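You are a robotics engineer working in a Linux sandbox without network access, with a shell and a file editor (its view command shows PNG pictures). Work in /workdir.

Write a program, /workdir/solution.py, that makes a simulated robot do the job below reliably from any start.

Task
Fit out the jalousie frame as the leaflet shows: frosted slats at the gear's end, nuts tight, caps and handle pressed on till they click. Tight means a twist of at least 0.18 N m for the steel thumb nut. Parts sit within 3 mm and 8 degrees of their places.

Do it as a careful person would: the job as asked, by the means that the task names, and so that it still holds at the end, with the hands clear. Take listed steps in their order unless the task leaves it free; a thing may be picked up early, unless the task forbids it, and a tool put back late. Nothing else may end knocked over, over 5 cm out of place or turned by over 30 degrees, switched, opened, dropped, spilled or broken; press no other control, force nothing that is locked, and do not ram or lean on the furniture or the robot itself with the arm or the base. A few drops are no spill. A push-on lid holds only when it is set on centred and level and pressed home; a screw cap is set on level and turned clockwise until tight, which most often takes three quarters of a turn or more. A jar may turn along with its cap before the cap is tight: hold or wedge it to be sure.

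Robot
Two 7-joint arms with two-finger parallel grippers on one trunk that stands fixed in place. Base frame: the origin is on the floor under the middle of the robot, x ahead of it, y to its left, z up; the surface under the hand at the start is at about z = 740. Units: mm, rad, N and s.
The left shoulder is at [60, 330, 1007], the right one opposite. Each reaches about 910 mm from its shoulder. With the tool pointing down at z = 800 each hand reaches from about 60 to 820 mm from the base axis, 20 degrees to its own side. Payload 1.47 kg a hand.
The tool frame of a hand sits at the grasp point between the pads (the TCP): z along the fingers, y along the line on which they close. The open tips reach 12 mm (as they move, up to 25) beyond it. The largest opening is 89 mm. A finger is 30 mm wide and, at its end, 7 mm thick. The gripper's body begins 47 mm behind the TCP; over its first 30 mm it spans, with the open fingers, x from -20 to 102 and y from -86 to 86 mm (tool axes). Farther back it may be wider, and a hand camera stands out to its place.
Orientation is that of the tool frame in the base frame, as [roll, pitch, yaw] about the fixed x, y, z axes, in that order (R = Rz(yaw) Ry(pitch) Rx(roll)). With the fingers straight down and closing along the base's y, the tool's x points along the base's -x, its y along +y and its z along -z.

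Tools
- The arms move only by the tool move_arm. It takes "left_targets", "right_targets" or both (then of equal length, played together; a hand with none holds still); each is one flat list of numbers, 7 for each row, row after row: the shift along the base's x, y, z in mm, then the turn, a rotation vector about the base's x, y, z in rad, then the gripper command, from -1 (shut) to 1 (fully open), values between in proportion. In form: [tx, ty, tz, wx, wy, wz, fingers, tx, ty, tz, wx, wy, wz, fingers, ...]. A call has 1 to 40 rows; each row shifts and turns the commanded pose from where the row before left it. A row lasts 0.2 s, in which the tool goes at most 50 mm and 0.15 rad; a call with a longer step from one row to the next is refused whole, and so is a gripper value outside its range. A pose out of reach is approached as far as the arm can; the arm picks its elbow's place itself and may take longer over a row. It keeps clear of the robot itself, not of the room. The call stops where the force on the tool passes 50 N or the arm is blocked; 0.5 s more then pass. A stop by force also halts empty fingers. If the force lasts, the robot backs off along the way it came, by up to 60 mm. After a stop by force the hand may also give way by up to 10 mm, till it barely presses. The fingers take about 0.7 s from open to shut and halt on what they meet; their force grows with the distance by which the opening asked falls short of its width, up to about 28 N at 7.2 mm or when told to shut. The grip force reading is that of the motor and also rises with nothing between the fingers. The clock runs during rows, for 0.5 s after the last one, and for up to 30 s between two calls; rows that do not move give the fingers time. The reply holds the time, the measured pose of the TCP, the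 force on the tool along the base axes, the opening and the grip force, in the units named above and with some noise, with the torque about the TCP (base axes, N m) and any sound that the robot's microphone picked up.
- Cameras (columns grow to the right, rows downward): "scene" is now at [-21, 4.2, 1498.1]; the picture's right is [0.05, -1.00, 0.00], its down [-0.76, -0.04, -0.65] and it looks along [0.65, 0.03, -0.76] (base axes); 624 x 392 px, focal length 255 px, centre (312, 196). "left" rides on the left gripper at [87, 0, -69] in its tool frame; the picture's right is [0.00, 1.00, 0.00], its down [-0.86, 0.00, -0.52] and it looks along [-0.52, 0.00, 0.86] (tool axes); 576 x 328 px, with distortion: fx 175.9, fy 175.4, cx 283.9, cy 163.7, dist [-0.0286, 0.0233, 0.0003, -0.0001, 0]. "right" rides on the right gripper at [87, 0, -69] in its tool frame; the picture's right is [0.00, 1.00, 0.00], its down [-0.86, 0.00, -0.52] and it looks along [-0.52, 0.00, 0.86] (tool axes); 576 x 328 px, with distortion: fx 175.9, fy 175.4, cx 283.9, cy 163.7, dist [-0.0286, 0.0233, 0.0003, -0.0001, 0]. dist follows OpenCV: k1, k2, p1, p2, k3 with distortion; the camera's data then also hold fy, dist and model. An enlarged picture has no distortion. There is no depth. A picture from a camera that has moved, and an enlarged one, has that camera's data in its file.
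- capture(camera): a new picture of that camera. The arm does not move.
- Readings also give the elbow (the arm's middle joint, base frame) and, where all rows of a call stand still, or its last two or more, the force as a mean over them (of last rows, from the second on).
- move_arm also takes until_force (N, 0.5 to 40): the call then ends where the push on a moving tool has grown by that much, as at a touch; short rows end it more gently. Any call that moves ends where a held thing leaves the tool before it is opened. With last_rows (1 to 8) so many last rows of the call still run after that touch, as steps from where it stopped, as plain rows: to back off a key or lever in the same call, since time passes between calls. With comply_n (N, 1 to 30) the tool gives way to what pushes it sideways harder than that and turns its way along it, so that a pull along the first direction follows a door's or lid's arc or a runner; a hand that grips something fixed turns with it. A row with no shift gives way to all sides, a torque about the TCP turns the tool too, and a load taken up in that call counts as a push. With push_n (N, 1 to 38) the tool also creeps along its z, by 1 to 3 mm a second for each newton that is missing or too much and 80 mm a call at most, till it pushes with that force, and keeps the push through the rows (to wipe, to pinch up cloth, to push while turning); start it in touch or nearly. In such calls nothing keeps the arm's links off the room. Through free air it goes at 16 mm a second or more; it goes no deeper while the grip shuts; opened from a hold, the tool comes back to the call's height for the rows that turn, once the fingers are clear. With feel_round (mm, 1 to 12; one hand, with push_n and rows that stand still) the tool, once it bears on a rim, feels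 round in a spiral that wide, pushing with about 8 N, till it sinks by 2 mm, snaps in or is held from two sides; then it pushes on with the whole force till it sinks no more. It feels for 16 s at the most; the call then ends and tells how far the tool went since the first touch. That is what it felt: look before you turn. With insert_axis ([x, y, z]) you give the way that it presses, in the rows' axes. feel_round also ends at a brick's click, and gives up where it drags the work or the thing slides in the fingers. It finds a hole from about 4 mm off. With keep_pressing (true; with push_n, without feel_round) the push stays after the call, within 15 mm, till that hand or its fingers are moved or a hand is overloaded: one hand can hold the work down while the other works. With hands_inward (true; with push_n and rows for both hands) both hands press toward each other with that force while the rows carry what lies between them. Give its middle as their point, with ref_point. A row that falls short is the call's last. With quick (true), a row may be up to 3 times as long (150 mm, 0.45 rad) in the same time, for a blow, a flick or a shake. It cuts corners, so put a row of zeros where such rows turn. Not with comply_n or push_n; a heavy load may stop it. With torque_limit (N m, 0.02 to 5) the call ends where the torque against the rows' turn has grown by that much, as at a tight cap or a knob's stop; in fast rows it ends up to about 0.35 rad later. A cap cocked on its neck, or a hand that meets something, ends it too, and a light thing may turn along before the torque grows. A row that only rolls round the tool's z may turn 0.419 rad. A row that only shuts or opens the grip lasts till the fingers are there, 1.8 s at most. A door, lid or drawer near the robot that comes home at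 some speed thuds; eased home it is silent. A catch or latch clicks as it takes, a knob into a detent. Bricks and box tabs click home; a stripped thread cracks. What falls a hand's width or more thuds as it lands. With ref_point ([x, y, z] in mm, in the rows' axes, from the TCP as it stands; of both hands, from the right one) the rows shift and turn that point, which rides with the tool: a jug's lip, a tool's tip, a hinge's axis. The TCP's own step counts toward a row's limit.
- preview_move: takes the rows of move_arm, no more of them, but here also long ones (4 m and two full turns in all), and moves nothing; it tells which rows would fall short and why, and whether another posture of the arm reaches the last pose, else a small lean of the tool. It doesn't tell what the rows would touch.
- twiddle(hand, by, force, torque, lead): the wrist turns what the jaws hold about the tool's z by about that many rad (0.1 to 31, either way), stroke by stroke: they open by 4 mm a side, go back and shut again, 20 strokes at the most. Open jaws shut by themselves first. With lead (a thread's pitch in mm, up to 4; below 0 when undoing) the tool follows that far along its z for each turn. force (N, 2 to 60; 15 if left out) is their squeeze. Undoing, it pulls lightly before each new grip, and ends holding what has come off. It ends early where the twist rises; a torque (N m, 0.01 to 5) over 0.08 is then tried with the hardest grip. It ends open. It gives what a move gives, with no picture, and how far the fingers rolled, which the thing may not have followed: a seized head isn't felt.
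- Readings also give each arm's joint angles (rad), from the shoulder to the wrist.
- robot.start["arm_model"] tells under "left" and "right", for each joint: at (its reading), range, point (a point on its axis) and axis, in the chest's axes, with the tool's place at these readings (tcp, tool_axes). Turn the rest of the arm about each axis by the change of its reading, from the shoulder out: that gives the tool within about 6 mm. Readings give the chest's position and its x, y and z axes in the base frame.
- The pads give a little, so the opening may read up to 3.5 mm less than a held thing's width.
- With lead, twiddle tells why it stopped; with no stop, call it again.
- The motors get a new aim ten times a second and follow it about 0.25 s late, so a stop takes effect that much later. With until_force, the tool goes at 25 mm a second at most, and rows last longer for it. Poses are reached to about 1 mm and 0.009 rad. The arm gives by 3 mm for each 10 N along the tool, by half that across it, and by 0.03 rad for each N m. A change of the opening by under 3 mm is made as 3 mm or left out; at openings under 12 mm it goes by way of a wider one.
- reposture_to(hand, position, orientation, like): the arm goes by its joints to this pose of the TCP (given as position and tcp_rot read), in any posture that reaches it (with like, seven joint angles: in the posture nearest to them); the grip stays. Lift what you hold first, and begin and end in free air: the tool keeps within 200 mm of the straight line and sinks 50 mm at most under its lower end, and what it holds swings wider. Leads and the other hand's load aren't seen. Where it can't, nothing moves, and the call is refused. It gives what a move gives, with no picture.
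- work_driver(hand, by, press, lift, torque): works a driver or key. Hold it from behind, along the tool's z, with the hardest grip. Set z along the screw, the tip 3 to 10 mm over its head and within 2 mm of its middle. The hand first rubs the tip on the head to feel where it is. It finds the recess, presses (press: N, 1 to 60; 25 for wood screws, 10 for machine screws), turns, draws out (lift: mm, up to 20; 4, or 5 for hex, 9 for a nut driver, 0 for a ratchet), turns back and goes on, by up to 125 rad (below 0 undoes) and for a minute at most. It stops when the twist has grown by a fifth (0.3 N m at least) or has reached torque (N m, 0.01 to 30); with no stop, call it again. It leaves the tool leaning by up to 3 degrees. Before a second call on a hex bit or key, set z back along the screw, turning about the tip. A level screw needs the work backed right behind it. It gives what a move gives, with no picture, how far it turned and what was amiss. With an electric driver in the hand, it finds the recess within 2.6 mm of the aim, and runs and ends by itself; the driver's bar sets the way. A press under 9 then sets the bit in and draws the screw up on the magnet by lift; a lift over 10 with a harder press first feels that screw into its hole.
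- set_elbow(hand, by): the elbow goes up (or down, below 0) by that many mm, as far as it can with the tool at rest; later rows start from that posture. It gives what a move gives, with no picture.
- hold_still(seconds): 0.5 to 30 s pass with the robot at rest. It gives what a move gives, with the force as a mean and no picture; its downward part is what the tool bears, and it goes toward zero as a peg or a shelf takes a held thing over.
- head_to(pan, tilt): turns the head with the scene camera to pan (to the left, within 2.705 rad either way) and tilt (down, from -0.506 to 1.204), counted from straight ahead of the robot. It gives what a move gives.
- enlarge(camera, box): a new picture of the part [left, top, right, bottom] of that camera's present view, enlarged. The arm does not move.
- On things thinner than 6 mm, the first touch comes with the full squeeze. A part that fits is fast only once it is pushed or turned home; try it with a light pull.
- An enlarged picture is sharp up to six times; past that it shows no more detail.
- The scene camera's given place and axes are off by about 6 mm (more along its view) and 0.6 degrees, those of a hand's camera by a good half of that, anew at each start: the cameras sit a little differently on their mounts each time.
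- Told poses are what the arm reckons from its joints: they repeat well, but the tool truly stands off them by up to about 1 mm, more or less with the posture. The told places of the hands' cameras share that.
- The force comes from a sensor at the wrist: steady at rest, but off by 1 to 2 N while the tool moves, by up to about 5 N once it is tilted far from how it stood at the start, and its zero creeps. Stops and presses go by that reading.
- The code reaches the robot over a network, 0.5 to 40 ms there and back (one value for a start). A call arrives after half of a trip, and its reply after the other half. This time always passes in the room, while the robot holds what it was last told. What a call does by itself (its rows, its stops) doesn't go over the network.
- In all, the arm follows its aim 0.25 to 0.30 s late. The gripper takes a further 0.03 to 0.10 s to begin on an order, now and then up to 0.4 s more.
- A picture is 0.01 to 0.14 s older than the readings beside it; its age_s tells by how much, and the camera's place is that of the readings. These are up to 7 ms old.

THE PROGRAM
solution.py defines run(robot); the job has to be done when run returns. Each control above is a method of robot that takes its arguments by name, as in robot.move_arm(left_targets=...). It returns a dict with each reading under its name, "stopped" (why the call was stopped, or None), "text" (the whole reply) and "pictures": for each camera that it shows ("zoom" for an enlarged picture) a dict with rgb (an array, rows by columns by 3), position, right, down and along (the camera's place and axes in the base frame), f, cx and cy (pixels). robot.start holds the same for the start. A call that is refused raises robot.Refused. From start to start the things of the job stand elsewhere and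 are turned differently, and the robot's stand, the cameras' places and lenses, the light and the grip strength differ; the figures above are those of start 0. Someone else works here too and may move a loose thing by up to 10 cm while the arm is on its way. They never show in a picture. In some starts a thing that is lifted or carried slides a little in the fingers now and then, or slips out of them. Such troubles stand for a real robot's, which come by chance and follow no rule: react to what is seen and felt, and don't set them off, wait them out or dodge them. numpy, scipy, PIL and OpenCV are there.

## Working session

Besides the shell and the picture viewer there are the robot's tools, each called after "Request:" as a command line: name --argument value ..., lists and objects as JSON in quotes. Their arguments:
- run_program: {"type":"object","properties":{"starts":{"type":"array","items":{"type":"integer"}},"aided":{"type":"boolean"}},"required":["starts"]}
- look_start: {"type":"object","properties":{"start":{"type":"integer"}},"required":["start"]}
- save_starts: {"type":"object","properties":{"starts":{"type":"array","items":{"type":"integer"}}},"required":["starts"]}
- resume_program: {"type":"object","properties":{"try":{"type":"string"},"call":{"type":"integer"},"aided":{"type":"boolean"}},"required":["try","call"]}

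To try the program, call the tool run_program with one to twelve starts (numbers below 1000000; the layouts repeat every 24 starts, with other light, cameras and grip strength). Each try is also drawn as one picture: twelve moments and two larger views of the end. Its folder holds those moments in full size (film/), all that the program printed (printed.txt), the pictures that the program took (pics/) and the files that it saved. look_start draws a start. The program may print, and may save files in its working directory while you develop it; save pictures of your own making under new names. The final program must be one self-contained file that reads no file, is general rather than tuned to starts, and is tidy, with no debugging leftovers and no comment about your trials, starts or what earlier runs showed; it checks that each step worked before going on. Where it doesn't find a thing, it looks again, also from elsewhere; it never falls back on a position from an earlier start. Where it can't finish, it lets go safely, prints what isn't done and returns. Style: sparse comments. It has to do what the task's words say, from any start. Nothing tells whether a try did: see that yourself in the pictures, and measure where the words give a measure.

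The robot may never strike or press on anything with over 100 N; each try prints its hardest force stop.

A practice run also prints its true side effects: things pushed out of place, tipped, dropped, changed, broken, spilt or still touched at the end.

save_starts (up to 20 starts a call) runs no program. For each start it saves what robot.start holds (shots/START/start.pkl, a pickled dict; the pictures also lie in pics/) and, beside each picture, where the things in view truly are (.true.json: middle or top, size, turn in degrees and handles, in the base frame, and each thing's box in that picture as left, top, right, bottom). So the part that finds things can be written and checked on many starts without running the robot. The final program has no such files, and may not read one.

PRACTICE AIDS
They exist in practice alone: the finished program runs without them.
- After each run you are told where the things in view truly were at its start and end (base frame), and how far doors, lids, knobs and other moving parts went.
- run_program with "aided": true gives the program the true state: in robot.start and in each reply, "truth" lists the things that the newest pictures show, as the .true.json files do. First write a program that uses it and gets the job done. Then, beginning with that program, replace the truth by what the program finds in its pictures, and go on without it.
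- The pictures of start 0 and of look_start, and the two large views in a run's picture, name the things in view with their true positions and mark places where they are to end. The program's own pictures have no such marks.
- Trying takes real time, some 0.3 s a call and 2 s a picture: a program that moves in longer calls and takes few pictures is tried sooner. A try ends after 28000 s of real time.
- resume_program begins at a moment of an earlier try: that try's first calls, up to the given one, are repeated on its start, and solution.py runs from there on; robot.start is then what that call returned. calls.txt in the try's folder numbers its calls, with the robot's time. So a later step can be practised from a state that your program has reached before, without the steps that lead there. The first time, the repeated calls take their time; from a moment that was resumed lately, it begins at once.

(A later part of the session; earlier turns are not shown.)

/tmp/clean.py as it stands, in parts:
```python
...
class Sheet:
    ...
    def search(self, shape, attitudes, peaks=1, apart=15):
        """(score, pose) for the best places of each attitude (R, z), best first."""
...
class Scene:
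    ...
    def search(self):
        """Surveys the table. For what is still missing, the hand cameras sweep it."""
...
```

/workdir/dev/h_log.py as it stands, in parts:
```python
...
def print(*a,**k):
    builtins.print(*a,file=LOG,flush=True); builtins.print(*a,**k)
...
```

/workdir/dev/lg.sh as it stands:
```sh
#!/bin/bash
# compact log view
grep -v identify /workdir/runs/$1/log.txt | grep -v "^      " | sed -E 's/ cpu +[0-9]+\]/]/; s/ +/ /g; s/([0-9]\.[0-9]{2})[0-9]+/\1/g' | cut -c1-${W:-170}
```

```bash
cd /workdir && W=230 dev/lg.sh 028_start83 | sed -n '/===== right handle/,$p' | head -70;  W=230 dev/lg.sh 028_start83 | sed -n '/===== left slat/,/===== right bar/p' | head -90
```

```text
[1588.6 744] ===== right handle -85.0 -200.0
[1596.7 752] examine handle 0.68 [ 715.78 -365.58 758.57] [-0.07 -0.03 -0.43] 115.9
[1596.7 752] plan handle right stage cost 17.1 leans 71/45 w 48 slack 18/11 [-11. 0. 20.52] [0. 0. 8.5] [ 574.04 -473.7 771.23] [-0.61 -0.35 -0.71]
[1615.0 757] hover 0.71 [0.03 0.53 0.07] [-0.25 -0. -0.67]
[1622.6 761] grip 16.0 48 [-0.94 -0.04 0.35] [ 2.4 -0.6 -0.3]
Trying again: the handle was missed.
[1636.6 772] examine handle 0.68 [ 711.54 -355.2 756.72] [-4.27 9.85 -1.93] 92.0
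[1636.6 772] plan handle right stage cost 15.2 leans 10/22 w 16 slack 12/11 [ 7. 0. 21.09] [ 0. 0. -9.] [ 551.27 -478.84 775.2 ] [-0.19 0.32 -0.93]
[1650.0 777] hover 0.72 [-0.62 0.05 0.1 ] [ 0.07 0.02 -0.15]
[1655.1 780] descent stopped in row 7 (right hand): the force on the tool changed by as much as was asked; the commanded pose now lies on the row's line, as far along as the tool got [1.15 1.28 9.84]
Trying again: the handle was missed.
[1661.0 796] fixture board 0.83 [ 674.91 -267.56 740.02] 3.74
[1661.0 798] survey 
[1680.5 806] examine handle 0.67 [ 711.43 -355.68 756.71] [ 0.51 -0.53 -0.11] 92.0
[1680.5 806] plan handle right stage cost 18.8 leans 10/22 w 16 slack 18/11 [12.5 0. 21.09] [ 0. 0. -9.] [ 548.72 -474.42 777.26] [-0.19 0.32 -0.93]
[1694.4 811] hover 0.71 [-0.59 0.65 0.17] [0.04 0.03 0.23]
[1700.6 815] grip 16.8 16 [-0.22 0.41 -0.21] [-0.7 1.3 0.5]
[1703.1 817] load 0.5
[1709.2 823] held 0.63 [ 0.62 -0.45 -0.11] -0.6 16.5
[1713.6 825] set down [0.01 0.21 1.85]
[1727.0 837] examine handle 0.6 [ 554.19 -481.84 747.99] [-0.5 2.86 -3.52] 92.0
[1727.0 837] plan handle right stage cost 14.9 leans 10/22 w 16 slack 7/11 [ 7. 0. 21.09] [ 0. 0. -9.] [ 551.27 -478.84 775.2 ] [-0.19 0.32 -0.93]
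[1740.1 842] hover 0.66 [-0.4 0.26 0.07] [ 0.05 0.02 -0.01]
[1746.7 846] grip 16.5 16 [-0.39 0.16 0.31] [-0.9 0.9 0.4]
[1749.2 848] load 0.6
[1755.3 854] held 0.6 [ 0.13 -0.2 0.17] -0.1 16.5
[1759.7 856] set down [-0.43 0.05 1.12]
[1773.2 868] examine handle 0.67 [ 554.61 -485.09 749.65] [ 0.28 -0.22 -1.15] 112.0
[1773.2 868] plan handle right final cost 7.7 leans 42/70 w 48 slack 18/11 [11. 0. 20.52] [0. 0. 8.5] [ 546.78 -124.84 810.19] [ 0.94 -0. -0.34]
[1782.8 873] hover 0.68 [-0.86 1.48 0.25] [-0.08 0.04 -0.05]
[1789.5 877] grip 47.9 48 [-0.18 -0.37 0.27] [0.1 0.3 0.7]
[1791.9 879] load 0.6
[1795.2 881] < REFUSED reposture_to was refused: it found no way there; nothing moved
[1796.4 882] < reposture_to {'hand': 'right'} | heard: thud / stopped (right hand): the held thing left the tool; the commanded pose is now the measured one
Trying again: the handle has slipped.
[1809.9 893] examine handle 0.18 [ 590.33 -476.13 749.65] [ 11.2 -21.23 0.13] 112.0
Trying again: the handle is not where it was.
[1820.1 910] survey 
[1841.2 917] examine handle 0.31 [ 576.8 -490.91 757.74] [-3.88 3.51 9.74] 6.0
[1841.2 917] survey 
[1864.6 924] examine handle 0.25 [ 590.13 -146.26 807.65] [ 18.56 -31.55 4.64] 108.7
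[1864.6 924] survey 
[1891.3 933] examine handle 0.27 [ 567.45 -500.25 757.44] [-13.22 -5.83 9.45] 15.0
[1912.3 944] examine handle 0.12 [ 529.24 -249.67 756. ] [-7.04 27.65 -0.71] 0.0
[1940.0 955] examine handle 0.15 [ 233.43 -324.38 747.99] [ 0.78 5.62 -2.78] 92.0
[1976.0 968] examine handle 0.29 [507.38 -22.76 772.58] [ 8.62 -16.45 10.51] 11.8
[2016.9 980] examine handle 0.25 [814.69 -6.17 760.16] [ 15.75 3.89 -14.22] 93.7
[2050.0 992] examine handle 0.28 [509.81 -23.34 775.81] [-10.41 -1.52 -1.39] 10.0
[2073.0 1003] examine handle 0.23 [817.04 174.75 747.99] [ 8.59 -27.9 -8.19] 92.0
[2132.2 1026] examine handle 0.19 [239.47 734.31 748.44] [-5.67 4.02 -1.21] 114.0
[2150.7 1046] survey 
[2170.7 1053] examine handle 0.15 [ 600.16 -155.98 769.47] [10.62 15.94 12.76] 98.7
[2170.7 1053] survey 
[2193.3 1060] examine handle 0.25 [ 541.35 -161.11 803.3 ] [ 6.82 -7.67 35.3 ] 93.8
[2193.3 1060] survey
[2307.9 1089] examine handle 0.17 [ 291.8 -211.4 747.99] [ 0.7 -0.9 -0. ] 92.0
[2350.3 1104] examine handle 0.26 [497.86 154.52 761.42] [ 1.9 -3.27 -3.57] 60.1
[2389.9 1120] examine handle 0.22 [813.38 144.26 765.06] [ -2.45 -13.02 0.06] 82.2
[2426.2 1145] survey 
[2446.7 1152] examine handle 0.32 [ 576.66 -490.77 758.14] [-4.37 3.83 10.14] 6.5
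[2446.7 1152] survey 
[2470.0 1159] examine handle 0.23 [ 540.62 -162.75 805.8 ] [ 6.98 -9.09 37.69] 88.7
[2470.0 1159] survey 
[2495.0 1165] examine handle 0.27 [ 590.49 -146.26 807.15] [ 19.15 -31.44 4.15] 104.9
[2524.2 1175] examine handle 0.27 [ 542.89 -175.66 759.66] [-1.81 -2.54 2.95] 73.4
[2577.6 1190] examine handle 0.21 [516.68 -18.77 777.05] [ 11.72 -11.59 12.06] 90.8
[2605.3 1201] examine handle 0.23 [812.49 -6.06 769.95] [-0.41 -1.95 4.86] 82.7
[2634.2 1210] examine handle 0.23 [803.44 -22.5 773.5 ] [-4. 2.01 0.3 ] 8.2
[2667.5 1223] examine handle 0.15 [ 290.56 -212.07 749.65] [-0.49 -1.66 0. ] 112.0
[2700.3 1237] examine handle 0.22 [546.89 175.16 749.81] [-4.73 2.58 -6.44] 92.7
[ 131.2 58] ===== left slat -90 0
[ 147.9 66] examine slat 0.83 [608.27 385.94 789.6 ] [ 1.49 -1.02 -0. ] 0.0
[ 147.9 66] plan slat left final cost 1.7 leans 0/0 w 5 slack 18/11 [0. 0. 4.71] [ 0. 0. 20.] [566.48 74.59 816.03] [ 0. -0. -1.]
[ 160.5 69] hover 0.9 [-0.28 -0.09 -0. ] [ 0.01 -0.01 0.01]
[ 169.4 73] grip 4.8 5 [ 0.01 -0.34 0.39] [-0.1 0.3 -0.1]
[ 172.4 75] load 2.1
[ 180.7 81] held 0.88 [0.22 0.23 1.83] -0.4 4.8
[ 193.4 84] down 0 [-0.26 -0.35 0. ] [-0.51 -0.26 0.48] [ 0. -0.3 -2. ] 4.8
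[ 198.2 89] check 0.9 [-0.02 -0.23 0.93] [ 0.07 -0.36 0.18]
[ 198.2 89] ===== left slat -30 0
[ 206.5 96] examine slat 0.83 [702.76 418.47 789.6 ] [ 1.4 -1.05 -0. ] 0.0
[ 206.5 96] plan slat left final cost 1.7 leans 0/0 w 5 slack 18/11 [0. 0. 4.71] [ 0. 0. 20.] [626.48 74.47 816.03] [ 0. -0. -1.]
[ 216.0 101] hover 0.9 [-0.03 -0.01 -0. ] [ 0. -0. 0.04]
[ 224.2 105] grip 4.8 5 [-0.03 0.14 0.49] [-1.2 0. 0. ]
[ 227.3 107] load 2.2
[ 234.1 113] held 0.89 [0.11 0.4 1.44] -0.1 4.8
[ 246.8 116] down 0 [-0.52 -0.33 0. ] [-0.6 0.29 0.08] [ 0. -0.3 -1.9] 4.8
[ 251.6 121] check 0.88 [-0. 0.3 0.34] [ 0.07 -0.06 0.19]
[ 251.6 121] ===== left slat 30 0
[ 260.1 128] examine slat 0.71 [560.89 369.57 789.6 ] [ 1.54 -1.28 -0. ] 0.0
[ 260.1 128] plan slat left final cost 1.7 leans 0/0 w 5 slack 18/11 [0. 0. 4.71] [ 0. 0. 20.] [686.48 74.36 816.03] [ 0. -0. -1.]
[ 267.9 131] hover 0.65 [ 0.27 0.09 -0.01] [-0. 0. -0.04]
[ 275.9 135] grip 4.8 5 [-0.26 -0.66 0.3 ] [-0.8 -0.2 0.9]
[ 279.0 137] load 2.1
[ 285.7 143] held 0.81 [ 0.23 -0.04 0.73] -0.2 4.8
[ 297.1 146] down 0 [-0.03 -0.26 -0. ] [-0.41 -0.31 17.57] [-0.6 -0.3 -2. ] 4.8
[ 301.4 147] down 1 [-0.03 -0.26 -0. ] [-0.71 0.19 0.47] [-0.4 0.1 -1.7] 4.8
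[ 306.2 152] check 0.83 [ 0. -0.14 0.48] [-0.02 -0.05 0.07]
[ 306.2 152] ===== left slat 90 0
[ 314.8 159] examine slat 0.7 [655.47 402.59 789.6 ] [ 1.53 -0.75 -0. ] 0.0
[ 314.8 159] plan slat left final cost 2.8 leans 25/25 w 5 slack 18/11 [0. 0. 4.71] [ 0. 0. 20.] [746.48 76.24 815.59] [-0. -0.42 -0.91]
[ 324.4 164] hover 0.55 [-0.14 0.03 -0.02] [0.01 0. 0.04]
[ 332.4 168] grip 4.8 5 [-0.07 -0.12 0.05] [-1.2 -0.1 0.5]
[ 335.4 170] load -1.9
[ 338.9 172] < REFUSED reposture_to was refused: it found no way there; nothing moved
[ 341.4 173] < REFUSED reposture_to was refused: it found no way there; nothing moved
[ 348.3 178] held 0.21 [ 0.13 -0.72 0.68] -0.4 5.3
[ 355.7 181] down 0 [-0.08 0.49 -0. ] [-2.96 -0.09 55.85] [-4.3 -0.8 -1. ] 5.9
[ 358.3 182] down 1 [-0.08 0.49 -0. ] [-5.24 -1.39 42.56] [-3.9 0.5 -1.4] 5.9
[ 362.5 183] < move_arm {'push_n': 8, 'feel_round': 3} | the left tool went since the first touch: [-4.0, 2.5, -13.8] / stopped in row 2 (left hand): it sank and bears again, or is held from two sides; the commanded pose is now th
[ 362.5 183] down 2 [-0.08 0.49 -0. ] [-10.84 -0.9 21.2 ] [-0.7 -0.7 0.8] 5.3
[ 364.1 184] down 3 [-0.08 0.49 -0. ] [-10.84 -0.9 21.2 ] [-0.2 -0.6 1. ] 5.3
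[ 381.3 185] down 4 [-0.08 0.49 -0. ] [-12.71 1.35 20.2 ] [-0.1 2.3 5.5] 5.3
[ 386.5 189] held 0.2 [ 0.09 -0.1 -20.08] 0.8 4.8
[ 393.4 192] down 0 [0.23 0.35 0. ] [-6.68 -3.61 50.96] [-3.5 -0.1 -1.2] 5.6
[ 395.8 193] down 1 [0.23 0.35 0. ] [-9.34 -4.87 36.27] [-2.6 -0.3 -1.9] 5.3
[ 403.4 194] down 2 [0.23 0.35 0. ] [-18.87 -3.84 20.56] [ 1. -3.5 6.2] 5.3
[ 405.1 195] down 3 [0.23 0.35 0. ] [-17.01 -3.49 20.56] [ 0.1 -0.8 0.3] 4.8
[ 422.2 196] down 4 [0.23 0.35 0. ] [-19.09 -5.14 19.66] [1.7 1.3 6.6] 5.3
[ 427.6 200] held 0.2 [ 0.1 -0.43 0.09] 1.0 4.8
[ 435.3 203] down 0 [0.16 0.29 0. ] [-9.01 -3.75 43.09] [-4. -0.3 -2. ] 5.3
[ 438.5 204] down 1 [0.16 0.29 0. ] [-10.9 -4.95 21.49] [-0.7 -0.4 -2. ] 5.3
[ 445.5 205] down 2 [0.16 0.29 0. ] [-16.51 -0.56 19.79] [ 0.1 -3.9 7.8] 4.8
[ 447.7 206] down 3 [0.16 0.29 0. ] [-15.25 -0.77 19.49] [ 0.4 -0.6 1. ] 5.3
[ 464.9 207] down 4 [0.16 0.29 0. ] [-18.13 -3.89 18.99] [ 2.1 -2.5 5.8] 5.3
Trying again: the slat does not go in.
[ 471.1 210] < REFUSED reposture_to was refused: it found no way there; nothing moved
[ 471.1 210] < REFUSED reposture_to was refused: it found no way there; nothing moved
[ 495.5 226] examine slat 0.71 [655.89 400.95 789.6 ] [ 0.81 -1.55 -32.89] 0.0
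[ 495.5 226] plan slat left final cost 2.8 leans 25/25 w 5 slack 18/11 [0. 0. 4.71] [ 0. 0. 20.] [746.48 76.24 815.59] [-0. -0.42 -0.91]
[ 503.3 229] hover 0.56 [-0.1 -0.01 -0.02] [0.01 0. 0.04]
[ 511.7 233] grip 4.8 5 [-0.13 -0.45 0.35] [-0.1 -0.6 1. ]
[ 514.7 235] load 1.8
[ 518.1 237] < REFUSED reposture_to was refused: it found no way there; nothing moved
[ 520.6 238] < REFUSED reposture_to was refused: it found no way there; nothing moved
[ 527.5 243] held 0.81 [ 0.17 -1.41 0.94] -0.1 4.8
[ 537.6 246] down 0 [ 0.36 0.41 -0. ] [-0.95 0.13 24.36] [-0.4 -0.5 -1.6] 5.3
[ 541.4 247] down 1 [ 0.36 0.41 -0. ] [-1.18 0.38 0.36] [-0.1 -0.7 -0.2] 5.3
[ 546.4 252] check 0.79 [ 0. -0.62 0.38] [ 0.04 -0.05 0.14]
[ 546.4 252] ===== right bar 0 -145
```

```bash
cd /workdir && W=230 dev/lg.sh 028_start91 | sed -n '/===== right spindle/,$p' | head -50
```

```text
[ 955.2 589] ===== right spindle -85.0 -200.0
[ 965.6 597] examine spindle 0.99 [ 646.51 -426.32 768. ] [-0.33 -0.64 0. ] 0.0
[ 965.6 597] plan spindle right final cost 1.6 leans 0/0 w 18 slack 18/11 [ 0. 0. 19.1] [ 0. 0. -2.] [ 619.68 -124.89 793.16] [ 0. -0. -1.]
[ 973.6 601] hover 0.79 [-0.12 -0.11 0.11] [-0.01 0.03 0. ]
[ 981.0 605] grip 18.0 18 [ 0.4 0.13 -0.31] [-0.3 -0.3 0.2]
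[ 983.4 607] load 0.2
[ 990.7 613] held 0.97 [ 0.69 -0.31 0.54] -0.1 18.0
[ 996.8 615] down 0 [ 0.3 0.31 -0. ] [-0.17 -0.22 0.69] [ 0.1 -0.2 0.3] 18.0
[1001.5 620] check 1.07 [0.06 0.03 0.9 ] [-0.25 -0.11 -0. ]
[1001.5 620] ===== right housing -85.0 -200.0
[1010.8 629] examine housing 0.68 [433.57 -59.66 753.5 ] [-0.43 0.2 0. ] 0.0
[1010.8 629] plan housing right final cost 1.6 leans 0/0 w 34 slack 18/11 [ 0. 0. 16.52] [0. 0. 6.] [ 619.68 -124.89 796.08] [ 0. -0. -1.]
[1023.4 634] hover 0.66 [-0.08 -0.35 0.14] [0.01 0.05 0.09]
[1029.7 638] grip 34.3 34 [-0.01 0.32 -0.45] [-0.2 0. 0. ]
[1032.0 640] load 1.1
[1040.3 646] held 0.74 [ 0.15 -0. 0.2 ] -0.0 34.3
[1048.9 648] down 0 [ 0.13 0.01 -0. ] [ 0.68 0.33 -0.02] [ 0.1 -0.1 -0.3] 34.3
[1053.6 653] check 0.38 [ 0.51 0.34 -0.38] [-0.04 0.02 0.08]
[1062.0 661] examine housing 0.68 [ 620.56 -124.6 773.56] [ 0.07 -0.04 0.02] 0.0
Trying again: the housing is not where it was.
[1067.9 677] survey 
[1116.2 689] examine housing 0.24 [ 544.78 -142.82 773.56] [-26.35 -11.5 -0.04] 0.0
[1270.9 747] survey 
[1354.4 767] examine housing 0.14 [ 660.83 -113.93 773.68] [ 2.32 -3.84 0.11] 6.3
[1461.7 816] survey 
[1512.6 829] examine housing 0.12 [ 652.65 -131.16 771.76] [ -5.85 -21.44 -1.85] 6.1
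[1590.3 852] examine housing 0.23 [ 547.93 -147.38 777.49] [-23.48 -15.88 3.89] 3.9
Stopped: the housing is nowhere to be seen. Not done: housing, nut, nut, handle.
```

```bash
cd /workdir && cat dev/pic.py dev/t_v.py; ls runs/028_start83/*.pkl | sed -n '8,22p;60,80p'
```

```text
import sys,glob,json
sys.path.insert(0,'/workdir/dev')
def files(run):
    calls=[int(l.split()[0]) for l in open(f'/workdir/runs/{run}/calls.txt') if 'enlarge' in l and 'refused' not in l.lower()]
    z=sorted(glob.glob(f'/workdir/runs/{run}/pics/*_zoom.png'),key=lambda f:int(f.split('/')[-1].split('_')[0]))
    return dict(zip(calls[-len(z):],z))
if __name__=='__main__':
    from mont import mont
    m=files(sys.argv[1]); fs=[m[min(m,key=lambda c:abs(c-int(a)))] for a in sys.argv[3:]]
    print(len(m),[f.split('/')[-1] for f in fs]); mont(fs,'/workdir/pics/m.png',int(sys.argv[2]))
from rec import *
a=[]
for f in sys.argv[1:]:
    job,ph,d=undump(glob.glob('/workdir/runs/'+f+'*')[0]); a+=[overlay(p,[(FINE[d['kind']],d['Y' if 'Y' in d else 'X'])],1) for p in ph]
grid(a,2)
runs/028_start83/d0113_held_slat.pkl
runs/028_start83/d0121_check_slat.pkl
runs/028_start83/d0128_examine_slat.pkl
runs/028_start83/d0131_hover_slat.pkl
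runs/028_start83/d0143_held_slat.pkl
runs/028_start83/d0152_check_slat.pkl
runs/028_start83/d0159_examine_slat.pkl
runs/028_start83/d0164_hover_slat.pkl
runs/028_start83/d0178_held_slat.pkl
runs/028_start83/d0189_held_slat.pkl
runs/028_start83/d0200_held_slat.pkl
runs/028_start83/d0226_examine_slat.pkl
runs/028_start83/d0229_hover_slat.pkl
runs/028_start83/d0243_held_slat.pkl
runs/028_start83/d0252_check_slat.pkl
runs/028_start83/d0615_check_cap.pkl
runs/028_start83/d0623_examine_spindle.pkl
runs/028_start83/d0627_hover_spindle.pkl
runs/028_start83/d0639_held_spindle.pkl
runs/028_start83/d0646_check_spindle.pkl
runs/028_start83/d0655_examine_housing.pkl
runs/028_start83/d0660_hover_housing.pkl
runs/028_start83/d0672_held_housing.pkl
runs/028_start83/d0679_check_housing.pkl
runs/028_start83/d0687_examine_nut.pkl
runs/028_start83/d0691_hover_nut.pkl
runs/028_start83/d0702_held_nut.pkl
runs/028_start83/d0712_check_nut.pkl
runs/028_start83/d0719_examine_nut.pkl
runs/028_start83/d0723_hover_nut.pkl
runs/028_start83/d0734_held_nut.pkl
runs/028_start83/d0744_check_nut.pkl
runs/028_start83/d0752_examine_handle.pkl
runs/028_start83/d0757_hover_handle.pkl
runs/028_start83/d0772_examine_handle.pkl
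runs/028_start83/d0777_hover_handle.pkl
```

```bash
cd /workdir/dev && OMP_NUM_THREADS=1 python3 t_v.py 028_start83/d0164 028_start83/d0178 028_start83/d0189 028_start83/d0243 && cp ../pics/m.png ../pics/m1.png; OMP_NUM_THREADS=1 python3 t_v.py 028_start83/d0752 028_start83/d0757 028_start83/d0777 028_start83/d0917
```

```text
(no output)
```

View /workdir/pics/m1.png

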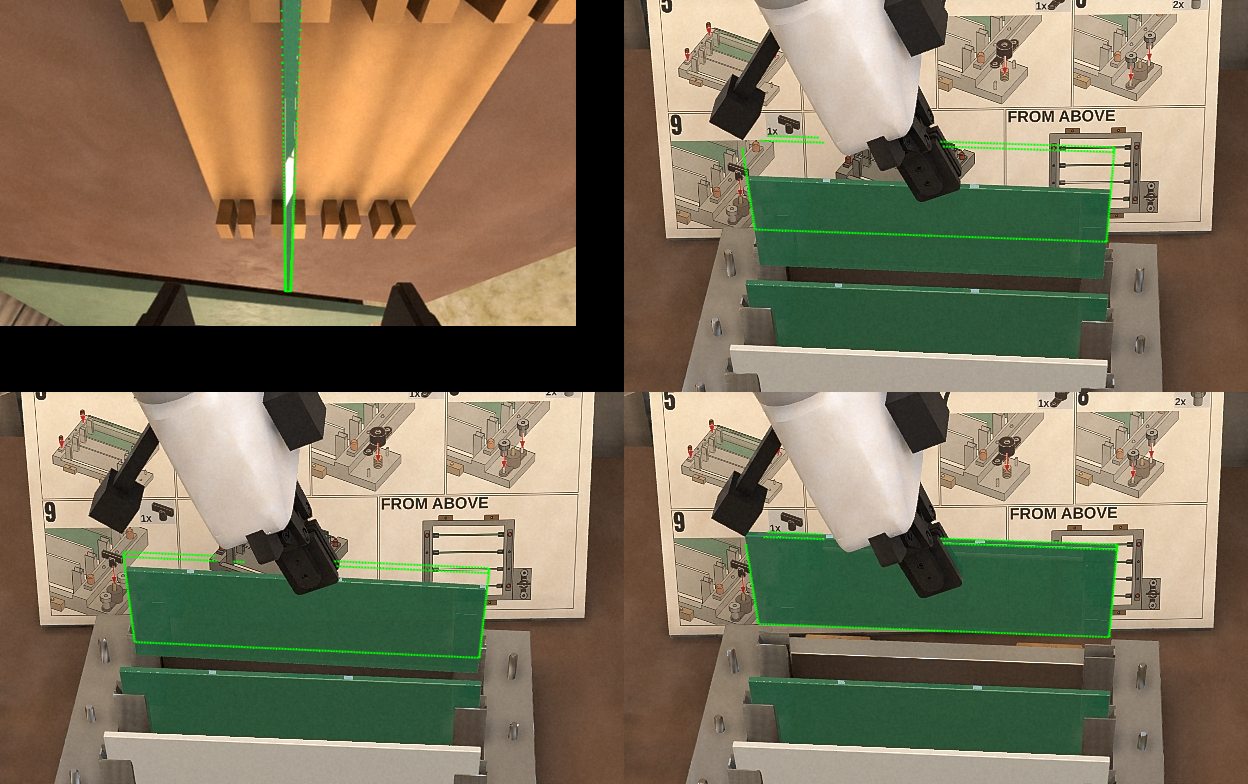

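View /workdir/pics/m.png

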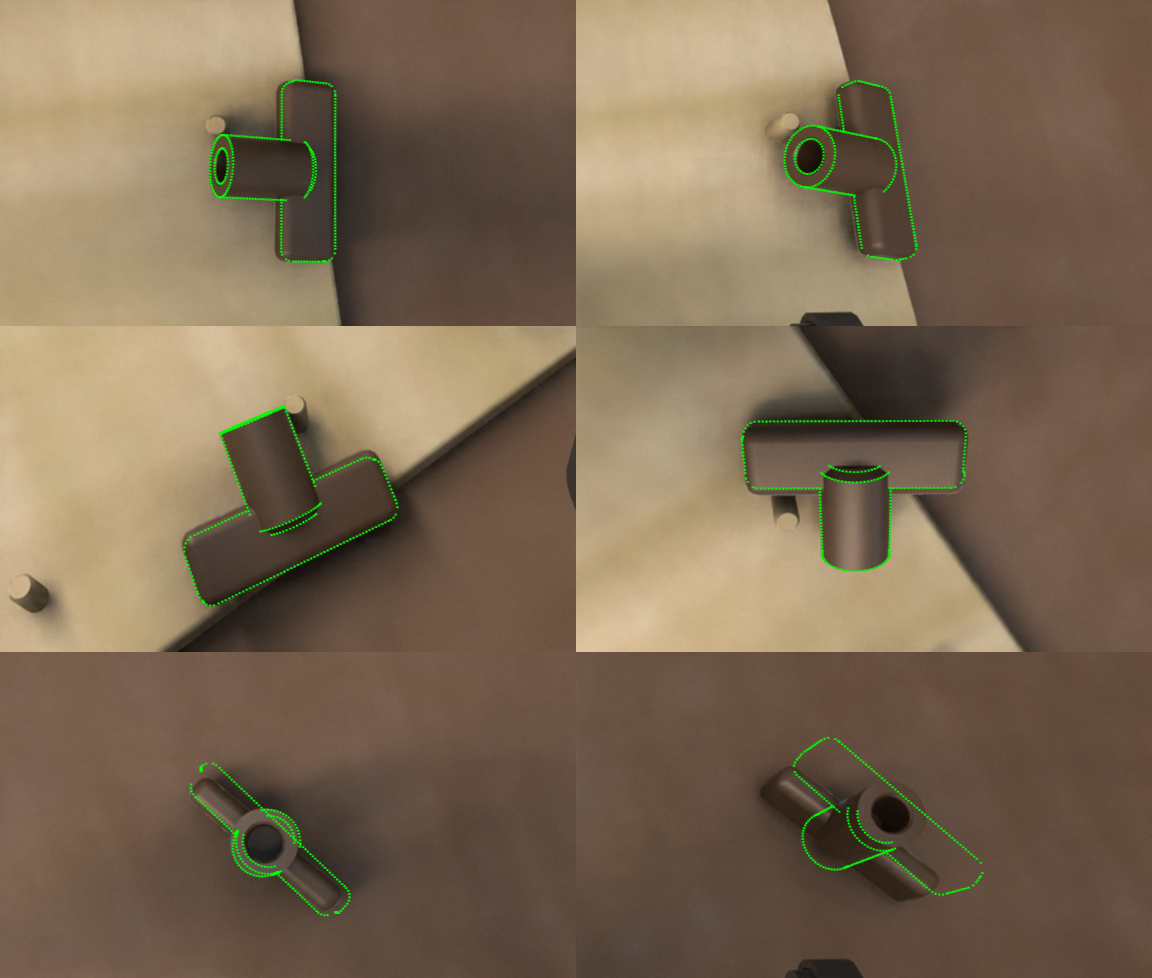

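```bash
cd /workdir && for r in 028_start86 028_start89 028_start91; do echo "#### $r"; W=200 dev/lg.sh $r | grep -B7 -A7 "Trying again" | cut -c1-200 | head -75; done
```

```text
#### 028_start86
[ 527.7 297] down 0 [ 0.02 -0.12 0. ] [ 0.35 -0.14 0.18] [ 0.2 -0.1 0.1] 17.9
[ 532.6 302] check 0.49 [ 0.01 0.08 -0.42] [-0.08 -0.02 0.22]
[ 532.6 302] ===== right cap 90 -145
[ 545.3 312] examine cap 0.55 [ 504.34 -352.13 749. ] [-0.97 1.17 0. ] 0.0
[ 545.3 312] plan cap right final cost 3.4 leans 10/10 w 15 slack 18/11 [ 7. 0. 21.08] [0. 0. 4.] [739.06 -78.76 821.69] [ 0.09 0.15 -0.98]
[ 561.9 317] hover 0.78 [-0.33 0.22 0.02] [ 0.02 0.03 -0. ]
[ 567.8 321] grip 0.0 15 [ 0.17 -0.15 -0.46] [ 0.3 -0.1 0.4]
Trying again: the cap was missed.
[ 581.0 332] examine cap 0.01 [ 484.95 -343.47 749. ] [-19.06 8.44 -0.02] 180.0
Trying again: the cap is not where it was.
[ 587.2 349] survey 
[ 624.6 356] examine handle 0.56 [ 724.92 -404.65 752.24] [-9.68 8.41 2.38] 103.1
[ 642.0 364] examine nut 0.62 [ 667.11 -500.75 751.15] [ 3.05 -1.92 -0. ] 76.0
[ 652.2 372] examine cap 0.79 [ 593.75 -477.87 749. ] [-1.48 2.11 -0. ] 0.0
[ 652.2 372] plan cap right final cost 3.6 leans 10/10 w 15 slack 18/11 [ 7. 0. 21.08] [0. 0. 4.] [739.06 -78.76 821.69] [ 0.09 0.15 -0.98]
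[ 667.5 377] hover 0.79 [-0.56 -0.22 0.02] [-0. 0.04 -0. ]
[ 673.8 381] grip 15.2 15 [-0.34 0.06 -0.77] [0.3 0. 0.2]
--
[ 715.7 412] ===== right cap -90 -145
[ 726.5 420] examine cap 0.58 [ 416.39 -400.62 749. ] [-0.83 1.12 0. ] 0.0
[ 726.5 420] plan cap right final cost 2.3 leans 0/0 w 15 slack 18/11 [ 0. 0. 19.08] [0. 0. 1.] [564.33 -69.71 818.23] [-0. -0. -1.]
[ 735.8 425] hover 0.79 [-0.23 0.62 0.02] [ 0.04 0.03 -0. ]
[ 742.0 429] grip 15.6 15 [-0.27 -0.38 -0. ] [0.4 0.1 0.1]
[ 744.4 431] load 0.2
[ 748.9 434] < reposture_to {'hand': 'right'} | heard: thud / stopped (right hand): the held thing left the tool; the commanded pose is now the measured one
Trying again: the cap has slipped.
[ 762.4 445] examine cap 0.01 [ 520.53 -317.45 747.5 ] [29.11 0.01 -1.54] 90.0
Trying again: the cap is not where it was.
[ 769.4 462] survey 
[ 807.0 469] examine handle 0.54 [ 725.09 -404.68 751.23] [ 1. -2.41 -6.12] 103.9
[ 827.9 477] examine nut 0.6 [ 667.2 -500.76 751.06] [-5.41 6.98 -0.08] 76.0
[ 841.9 485] examine cap 0.71 [ 530.9 -406.47 747.5 ] [-1.25 1.93 0. ] 90.0
[ 841.9 485] plan cap right stage cost 11.9 leans 0/0 w 15 slack 7/11 [ 7. 0. 21.08] [0. 0. 1.] [ 554.53 -478.71 768.58] [-0. 0. -1.]
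[ 864.3 490] hover 0.75 [ 0.04 -0.4 0. ] [-0.02 -0.07 -0.15]
[ 870.2 494] grip 14.7 15 [ 0.3 0.63 -0.07] [-0.2 0.1 0.5]
--
[1454.9 793] examine nut 0.6 [ 667.24 -500.77 751.06] [ 0.04 -0.01 0. ] 76.0
[1454.9 793] plan nut right stage cost 2.8 leans 21/55 w 25 slack 18/11 [ 0. 0. 20.99] [ 0. 0. 11.] [ 542.37 -472.55 779.04] [ 0.58 -0.58 -0.57]
[1465.8 798] hover 0.6 [-0.86 -1.42 0.02] [-0.04 0.04 -0.4 ]
[1472.5 802] grip 26.0 25 [-0.34 -0.25 -0.32] [-0.5 0. 0.2]
[1474.9 804] load 1.0
[1478.0 806] < REFUSED reposture_to was refused: it found no way there; nothing moved
[1484.6 809] < move_arm {} | stopped in row 7 (right hand): the held thing left the tool; the commanded pose is now the measured one
Trying again: the nut has slipped.
[1497.6 821] examine nut 0.77 [ 553.54 -485.07 756. ] [-1.23 -0.62 -0.02] 0.0
[1497.6 821] plan nut right final cost 1.6 leans 0/0 w 25 slack 18/11 [ 0. 0. 20.99] [ 0. 0. 11.] [ 529.36 -124.72 813.44] [-0. -0. -1.]
[1504.8 826] hover 0.73 [-0.16 0.13 0.01] [-0. 0.01 -0. ]
[1510.8 830] grip 24.4 25 [0.21 0.04 0.4 ] [ 0.4 -0.2 0.1]
[1513.2 832] load 0.7
[1521.2 838] held 0.74 [0.36 0.27 0.32] 0.2 23.9
[1526.3 840] down 0 [ 0.1 0.16 -0. ] [ 0.11 -0.1 5.88] [ 0.1 -0.5 -0.1] 23.9
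#### 028_start89
[ 357.9 184] check 0.79 [ 0. -0.71 -0.13] [-0.04 -0.04 -0.4 ]
[ 357.9 184] ===== right bar 0 -145
[ 367.8 192] examine bar 0.86 [ 702.35 -104.88 760.44] [ 0.31 -0.04 -0. ] 0.0
[ 367.8 192] plan bar right final cost 3.7 leans 0/0 w 18 slack 18/11 [ 0. 0. 21.1] [0. 0. 1.] [655.03 30.39 806.66] [ 0. 0. -1.]
[ 377.4 196] hover 0.8 [ 0.1 -0.14 -0. ] [-0. -0.05 0.01]
[ 383.1 200] grip 18.0 18 [ 0.37 -0.38 -0.03] [0. 0.3 0.4]
[ 384.8 201] < move_arm {} | stopped in row 4 (right hand): the held thing left the tool; the commanded pose is now the measured one
Trying again: the bar has slipped.
[ 396.6 212] examine bar 0.72 [ 701.59 -103.82 760.44] [-0.5 1.4 -0.26] 0.0
[ 396.6 212] plan bar right final cost 3.7 leans 0/0 w 18 slack 18/11 [ 0. 0. 21.1] [0. 0. 1.] [655.03 30.39 806.66] [ 0. 0. -1.]
[ 405.8 217] hover 0.79 [ 0.17 -0.11 -0.01] [-0. -0.05 0.01]
[ 411.6 221] grip 18.0 18 [-0.33 0.04 -0.43] [-0.1 0. 0.2]
[ 413.9 223] load 1.3
[ 419.9 229] held 0.72 [-0.19 0.08 0.08] -0.0 18.0
[ 426.1 231] down 0 [ 0.22 -0.42 -0. ] [ 0.74 0.19 -0.25] [-2. -0.4 1.9] 18.0
--
[ 987.5 601] ===== right housing -85.0 -200.0
[ 996.9 610] examine housing 0.63 [ 882.04 -360.31 753.5 ] [ 1.38 -0.87 0. ] 0.0
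[ 996.9 610] plan housing right final cost 3.1 leans 35/35 w 34 slack 18/11 [ 0. 0. 16.52] [0. 0. 6.] [561.79 -29.29 793.09] [ 0.5 0.29 -0.82]
[1008.0 615] hover 0.62 [-0.17 0.04 -0. ] [-0.01 -0.08 0.25]
[1014.4 619] grip 34.5 34 [-0.18 0.38 -0.21] [1.2 0.5 2.3]
[1016.8 621] load 1.3
[1018.6 622] < move_arm {} | stopped in row 6 (right hand): the held thing left the tool; the commanded pose is now the measured one
Trying again: the housing has slipped.
[1029.0 633] examine housing 0.63 [ 875.04 -359.68 753.5 ] [-6.66 0.19 -0.17] 0.0
[1029.0 633] plan housing right final cost 2.9 leans 30/30 w 34 slack 18/11 [ 0. 0. 16.52] [0. 0. 6.] [562.02 -26.69 793.86] [ 0.48 0.13 -0.87]
[1038.5 638] hover 0.63 [-0.28 0.16 -0.04] [-0.05 -0.11 0.19]
[1045.3 642] grip 33.6 34 [-0.21 -0.54 -0.25] [1.8 0.6 2.1]
[1047.6 644] load 1.0
[1055.0 650] held 0.7 [ 0.08 -0.23 0.09] 0.1 33.6
[1064.5 652] down 0 [ 0.08 -0.35 -0. ] [-0.13 0.35 -0. ] [ 0.8 -0.2 2.1] 33.6
--
[1505.7 758] ===== right handle -85.0 -200.0
[1513.1 766] examine handle 0.7 [ 774.08 -222.41 758.28] [ 0.18 -0.21 0. ] 112.0
[1513.1 766] plan handle right stage cost 15.0 leans 67/45 w 48 slack 18/11 [-11. 0. 20.52] [0. 0. 8.5] [ 574.79 -406.84 771.23] [ 0. 0.71 -0.71]
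[1528.6 771] hover 0.71 [ 0.24 -0.71 0.03] [ 0. -0.01 0.08]
[1535.6 775] grip 50.5 48 [-0.27 -0.13 -0.07] [0.9 0.2 0.1]
[1537.9 777] load 0.0
[1539.3 778] < move_arm {} | stopped in row 5 (right hand): the held thing left the tool; the commanded pose is now the measured one
Trying again: the handle has slipped.
[1552.3 789] examine handle 0.71 [ 766.14 -221.23 756.63] [-7.77 2.17 -1.67] 92.0
[1552.3 789] plan handle right stage cost 15.3 leans 10/22 w 16 slack 12/11 [ 7. 0. 21.09] [ 0. 0. -9.] [ 568.78 -388.02 775.2 ] [-0.32 -0.19 -0.93]
[1565.8 794] hover 0.75 [-0.26 -0.48 0.14] [-0.04 0. 0.27]
[1572.3 798] grip 16.5 16 [-0.01 -0.78 0.1 ] [-0.1 0. 1. ]
[1574.7 800] load 0.6
[1581.6 806] held 0.66 [0.2 0.33 0.13] 0.2 16.5
[1586.2 808] set down [-0.03 -0.53 0.55]
#### 028_start91
[ 820.5 488] grip 15.6 15 [-0.27 0.28 -0.36] [-0.2 -0.4 0.2]
[ 822.9 490] load 0.3
[ 829.7 496] held 0.73 [-0.14 0.53 0.74] -0.1 15.6
[ 834.1 498] set down [0.08 0.29 0.43]
[ 851.3 511] examine cap 0.85 [426.09 75.58 749. ] [ 1.14 0.02 -0.43] 0.0
[ 851.3 511] plan cap left final cost 2.7 leans 0/0 w 15 slack 18/11 [ 0. 0. 19.08] [0. 0. 1.] [616.05 219.8 818.02] [-0. -0. -1.]
[ 862.5 516] hover 0.05 [-0.12 0.74 0.01] [-0.01 -0. -0. ]
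Trying again: the cap has moved.
[ 871.9 524] examine cap 0.01 [418.93 88.78 747.77] [-7.16 13.2 -1.23] 91.4
Trying again: the cap is not where it was.
[ 878.9 541] survey 
[ 892.1 548] examine cap 0.82 [371.9 47.3 749. ] [0.26 0.18 0. ] 0.0
[ 892.1 548] plan cap left final cost 2.6 leans 0/0 w 15 slack 18/11 [ 0. 0. 19.08] [0. 0. 1.] [616.05 219.8 818.02] [-0. -0. -1.]
[ 903.7 553] hover 0.84 [-0.08 0.22 0. ] [ 0.1 -0.03 -0. ]
[ 909.7 557] grip 14.7 15 [0.19 0.11 0.32] [ 0.2 -0.4 -0.3]
[ 912.1 559] load 0.2
[ 920.2 565] held 0.71 [ 0.96 -0.15 0.12] -0.8 14.7
--
[1023.4 634] hover 0.66 [-0.08 -0.35 0.14] [0.01 0.05 0.09]
[1029.7 638] grip 34.3 34 [-0.01 0.32 -0.45] [-0.2 0. 0. ]
[1032.0 640] load 1.1
[1040.3 646] held 0.74 [ 0.15 -0. 0.2 ] -0.0 34.3
[1048.9 648] down 0 [ 0.13 0.01 -0. ] [ 0.68 0.33 -0.02] [ 0.1 -0.1 -0.3] 34.3
[1053.6 653] check 0.38 [ 0.51 0.34 -0.38] [-0.04 0.02 0.08]
[1062.0 661] examine housing 0.68 [ 620.56 -124.6 773.56] [ 0.07 -0.04 0.02] 0.0
Trying again: the housing is not where it was.
[1067.9 677] survey 
[1116.2 689] examine housing 0.24 [ 544.78 -142.82 773.56] [-26.35 -11.5 -0.04] 0.0
[1270.9 747] survey 
[1354.4 767] examine housing 0.14 [ 660.83 -113.93 773.68] [ 2.32 -3.84 0.11] 6.3
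[1461.7 816] survey 
[1512.6 829] examine housing 0.12 [ 652.65 -131.16 771.76] [ -5.85 -21.44 -1.85] 6.1
[1590.3 852] examine housing 0.23 [ 547.93 -147.38 777.49] [-23.48 -15.88 3.89] 3.9
```

```bash
cd /workdir && cat dev/t_ex.py dev/rec.py dev/sub.py; grep -h " check \| held " runs/028*/log.txt | awk '{for(i=1;i<=NF;i++) if($i=="check"||$i=="held") print $i, $(i+1)}' | sort | uniq -c | awk '$3<0.55'
```

```text
from rec import *
for f in sys.argv[1:]:
    job,ph,d=undump(f); k=d['kind']; oth=job.solids(job.parts[d['part']]); t=time.time()
    if d['score']<float(os.environ.get('MIN',0)): continue
    sc,X=pinpoint(k,ph,d['near'],job.heights,oth,False); t=time.time()-t
    e=norm(X[:3,3]-d['X'][:3,3])
    if e>0.8 or abs(sc-d['score'])>0.08 or os.environ.get('ALL'): print(f.split('runs/')[-1].replace('_examine','').replace('_start','/')[:-4],'%.2f->%.2f'%(d['score'],sc),'%.1f mm'%e,X[:3,3].round(1),'t%.0f->%.0f'%(angle(d['X'][:3,2],EZ)/DEG,angle(X[:3,2],EZ)/DEG),flush=True)
from ds import *
import json
class Fake:
    Refused=RuntimeError
    def __init__(s): s.start=pickle.load(open('/workdir/shots/0/start.pkl','rb'))
VERB=[int(os.environ.get('V',0))]
def note(self,*a):
    if VERB[0]: print('[%3.0f]'%time.process_time(),*a,flush=True)
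Scene.note=note
def rec(start):
    d=pickle.load(open(sorted(glob.glob(f'/workdir/runs/*_start{start}/data.pkl'))[-1],'rb'))
    job=Job(Fake()); L={'scene':job.lens,'left':job.left.lens,'right':job.right.lens}
    for k,(e,g) in d['lens'].items(): L[k].error,L[k].grey=e,g
    job.fixtures={'frame':(FRAME,d['fix']['frame']),'leaflet':(LEAFLET,d['fix']['leaflet'])}
    def ph(x):
        p=dict(x['pic']); p['rgb']=cv2.imdecode(p['rgb'],1)
        bl=[(hand_shape(w),X) for X,w in x['hands'].values()] if x['cam']=='scene' else [(hand_outline(x['hands'][x['cam']][1]),x['hands'][x['cam']][0])]
        return Photo(p,L[x['cam']],bl)
    d['get']=lambda tag:[ph(x) for x in d['data'] if x['tag']==tag]
    d['tags']=list(dict.fromkeys(x['tag'] for x in d['data']))
    d['T']=json.load(open(f'/workdir/dev/truth{start%24}.json'))['T']
    return job,d
def report(job,T):
    for k in COUNTS:
        Tk=[x for x in T if NAMES.get(x['name'])==k]; o=[]
        for p in [p for p in job.parts if p.kind==k]:
            e=[norm(np.array(x['centre'])-p.place) for x in Tk]; t=Tk[np.argmin(e)]
            o.append('%.2f%s%s'%(p.score,'*%.0f'%min(e)+('(t%.0f/%d)'%(p.tilt/DEG,t['tilt']) if abs(p.tilt/DEG-t['tilt'])>6 else '') if min(e)<22 else 'FALSE(%.0f,%.0f)'%tuple(p.place[:2]),' COLOUR' if k=='slat' and p.frosted!=('frost' in t['name']) else ''))
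        print('  ',k,*o,'MISSING'*(len(o)<len(Tk)),end=';')
    print(flush=True)
def stitch(job,tiles,target,span):
    t0=tiles[0]; q=into(t0.told,np.array(target,float)); W,H=t0.size
    f=min(W*q[2]/span,6*255); c=np.array([W,H])/2-f*q[:2]/q[2]
    u,v=np.meshgrid(np.arange(W)+.5,np.arange(H)+.5); x=(u-c[0])/f; y=(v-c[1])/f
    out=np.zeros((H,W,3),np.uint8); best=np.full((H,W),9.)
    for t in tiles:
        U=(t.centre[0]+t.f*x).astype(np.float32); V=(t.centre[1]+t.f*y).astype(np.float32)
        d=np.maximum(np.abs(U/t.size[0]-.5),np.abs(V/t.size[1]-.5)); m=d<best; best[m]=d[m]
        out[m]=cv2.remap(t.rgb,U,V,cv2.INTER_CUBIC,borderMode=cv2.BORDER_REPLICATE)[m]
    R=t0.told[:3,:3]
    return Photo(dict(rgb=out,f=f,cx=c[0],cy=c[1],right=R[:,0],down=R[:,1],along=R[:,2],position=t0.told[:3,3]),t0.lens,t0.blockers)
Scene.dump=lambda *a,**k:None
def undump(f):
    d=pickle.load(open(f,'rb')); job=Job(Fake()); ph=[]
    for p in d['photos']:
        L=Lens(); L.error,L.grey=p['error'],p['grey']; R=p['told'][:3,:3]; bl=[]
        for boxes,rods,X in p['blockers']:
            s=Shape(10); s.boxes,s.rods=boxes,rods; bl.append((s,X))
        ph.append(Photo(dict(rgb=cv2.imdecode(p['png'],1),f=p['f'],cx=p['centre'][0]+.5,cy=p['centre'][1]+.5,right=R[:,0],down=R[:,1],along=R[:,2],position=p['told'][:3,3]),L,bl))
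    job.fixtures={n:({'frame':FRAME,'leaflet':LEAFLET,'board':BOARD,'rack':RACK}[n],X) for n,X in d['fix'].items()}
    for k,X,sc,fr,fit in d['parts']:
        job.parts.append(Part(k,X,sc,fr)); job.parts[-1].fitted=fit
    job.left.frame,job.right.frame=d['frames']
    return job,ph,d
import pic as _pic
def photo_of(run,call,job,lens):
    f=_pic.files(run)[call]; j=json.load(open(f[:-4]+'.json')); j['rgb']=np.array(Image.open(f).convert('RGB'))
    return Photo(j,lens,[])
def surveys(run):
    """(call, job, tiles) for each survey of a run"""
    calls=[(int(l.split()[0]),l.split()[3]) for l in open(f'/workdir/runs/{run}/calls.txt') if l.split()[0].isdigit() and len(l.split())>3]
    groups,cur=[],[]
    for n,c in calls:
        if c=='enlarge': cur.append(n)
        else:
            if len(cur)>=12: groups.append(cur)
            cur=[]
    dumps=sorted(glob.glob(f'/workdir/runs/{run}/d*.pkl')); num=lambda f:int(f.split('/')[-1][1:5])
    lens=[undump(f)[1][0].lens for f in dumps if 'held_slat' in f][0]
    for g in groups:
        before=[f for f in dumps if num(f)<g[0]]
        job=undump(before[-1] if before else dumps[0])[0]; job.lens=lens
        if not before: job.parts=[]
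        tiles=[photo_of(run,n,job,lens) for n in g]
        yield g[-1],job,tiles
def sub(f,a,b):
    f='/workdir/src/'+[x for x in __import__('os').listdir('/workdir/src') if x.startswith('p%d'%f)][0]
    s=open(f).read(); assert s.count(a)==1,(f,a,s.count(a)); open(f,'w').write(s.replace(a,b))
      1 check 0.24
      1 check 0.27
      1 check 0.38
      1 check 0.39
      1 check 0.43
      1 check 0.47
      2 check 0.49
      1 check 0.54
      2 held 0.2
      1 held 0.21
      1 held 0.52
```

```bash
cd /workdir && cat > dev/t_slip.py <<'E'
import glob,re,collections
st=collections.defaultdict(lambda:[0,0,0,[]])
for f in sorted(glob.glob('runs/0[12]*/log.txt')):
    cur=None
    for l in open(f):
        m=re.search(r'plan (\w+) (\w+) (\w+) cost \S+ leans (\d+)/(\d+) w (\d+) slack \S+ \[\s*(\S+)\s+(\S+)\s+([^\]\s]+)\s*\]',l)
        if m: cur=(m[1],int(m[6]),abs(round(float(m[7]))),round(float(m[9]))); st[cur][0]+=1
        if 'FORCED' in l and cur: st[cur][0]-=1; cur=None
        if cur and 'has slipped' in l: st[cur][1]+=1; st[cur][3].append(f.split('/')[1].replace('_start','/')); cur=None
        if cur and 'was missed' in l: st[cur][2]+=1; cur=None
for k in sorted(st): print(k,st[k])
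E
python3 dev/t_slip.py
```

```text
('bar', 9, 0, 21) [1, 0, 1, []]
('bar', 18, 0, 21) [76, 5, 1, ['022/48', '022/51', '023/60', '023/60', '028/89']]
('bar', 18, 7, 21) [1, 0, 0, []]
('cap', 15, 0, 19) [85, 5, 1, ['021/52', '022/50', '023/53', '023/60', '028/86']]
('cap', 15, 0, 21) [13, 0, 4, []]
('cap', 15, 7, 19) [1, 0, 0, []]
('cap', 15, 7, 21) [27, 0, 1, []]
('cap', 15, 11, 21) [7, 0, 0, []]
('cap', 18, 7, 21) [1, 0, 0, []]
('cap', 18, 11, 21) [1, 0, 0, []]
('handle', 16, 7, 21) [9, 0, 1, []]
('handle', 16, 11, 21) [1, 0, 0, []]
('handle', 16, 12, 21) [1, 0, 0, []]
('handle', 32, 0, 21) [4, 0, 0, []]
('handle', 48, 0, 19) [3, 0, 0, []]
('handle', 48, 0, 21) [5, 0, 0, []]
('handle', 48, 7, 21) [3, 0, 0, []]
('handle', 48, 11, 21) [16, 2, 1, ['028/83', '028/89']]
('housing', 34, 0, 17) [20, 1, 0, ['028/89']]
('housing', 34, 0, 20) [1, 0, 0, []]
('housing', 34, 7, 17) [3, 0, 0, []]
('housing', 34, 7, 20) [2, 0, 0, []]
('nut', 15, 7, 20) [6, 2, 0, ['022/51', '022/51']]
('nut', 25, 0, 21) [74, 8, 1, ['022/48', '022/50', '022/51', '023/55', '023/60', '023/64', '023/64', '028/86']]
('nut', 25, 7, 21) [4, 0, 0, []]
('nut', 25, 11, 18) [2, 0, 0, []]
('slat', 5, 0, 5) [112, 1, 1, ['022/48']]
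('spindle', 8, 11, 21) [3, 0, 0, []]
('spindle', 18, 0, 19) [18, 0, 0, []]
('spindle', 18, 0, 21) [1, 0, 0, []]
('spindle', 18, 7, 19) [2, 0, 0, []]
('spindle', 18, 11, 21) [4, 0, 0, []]
```

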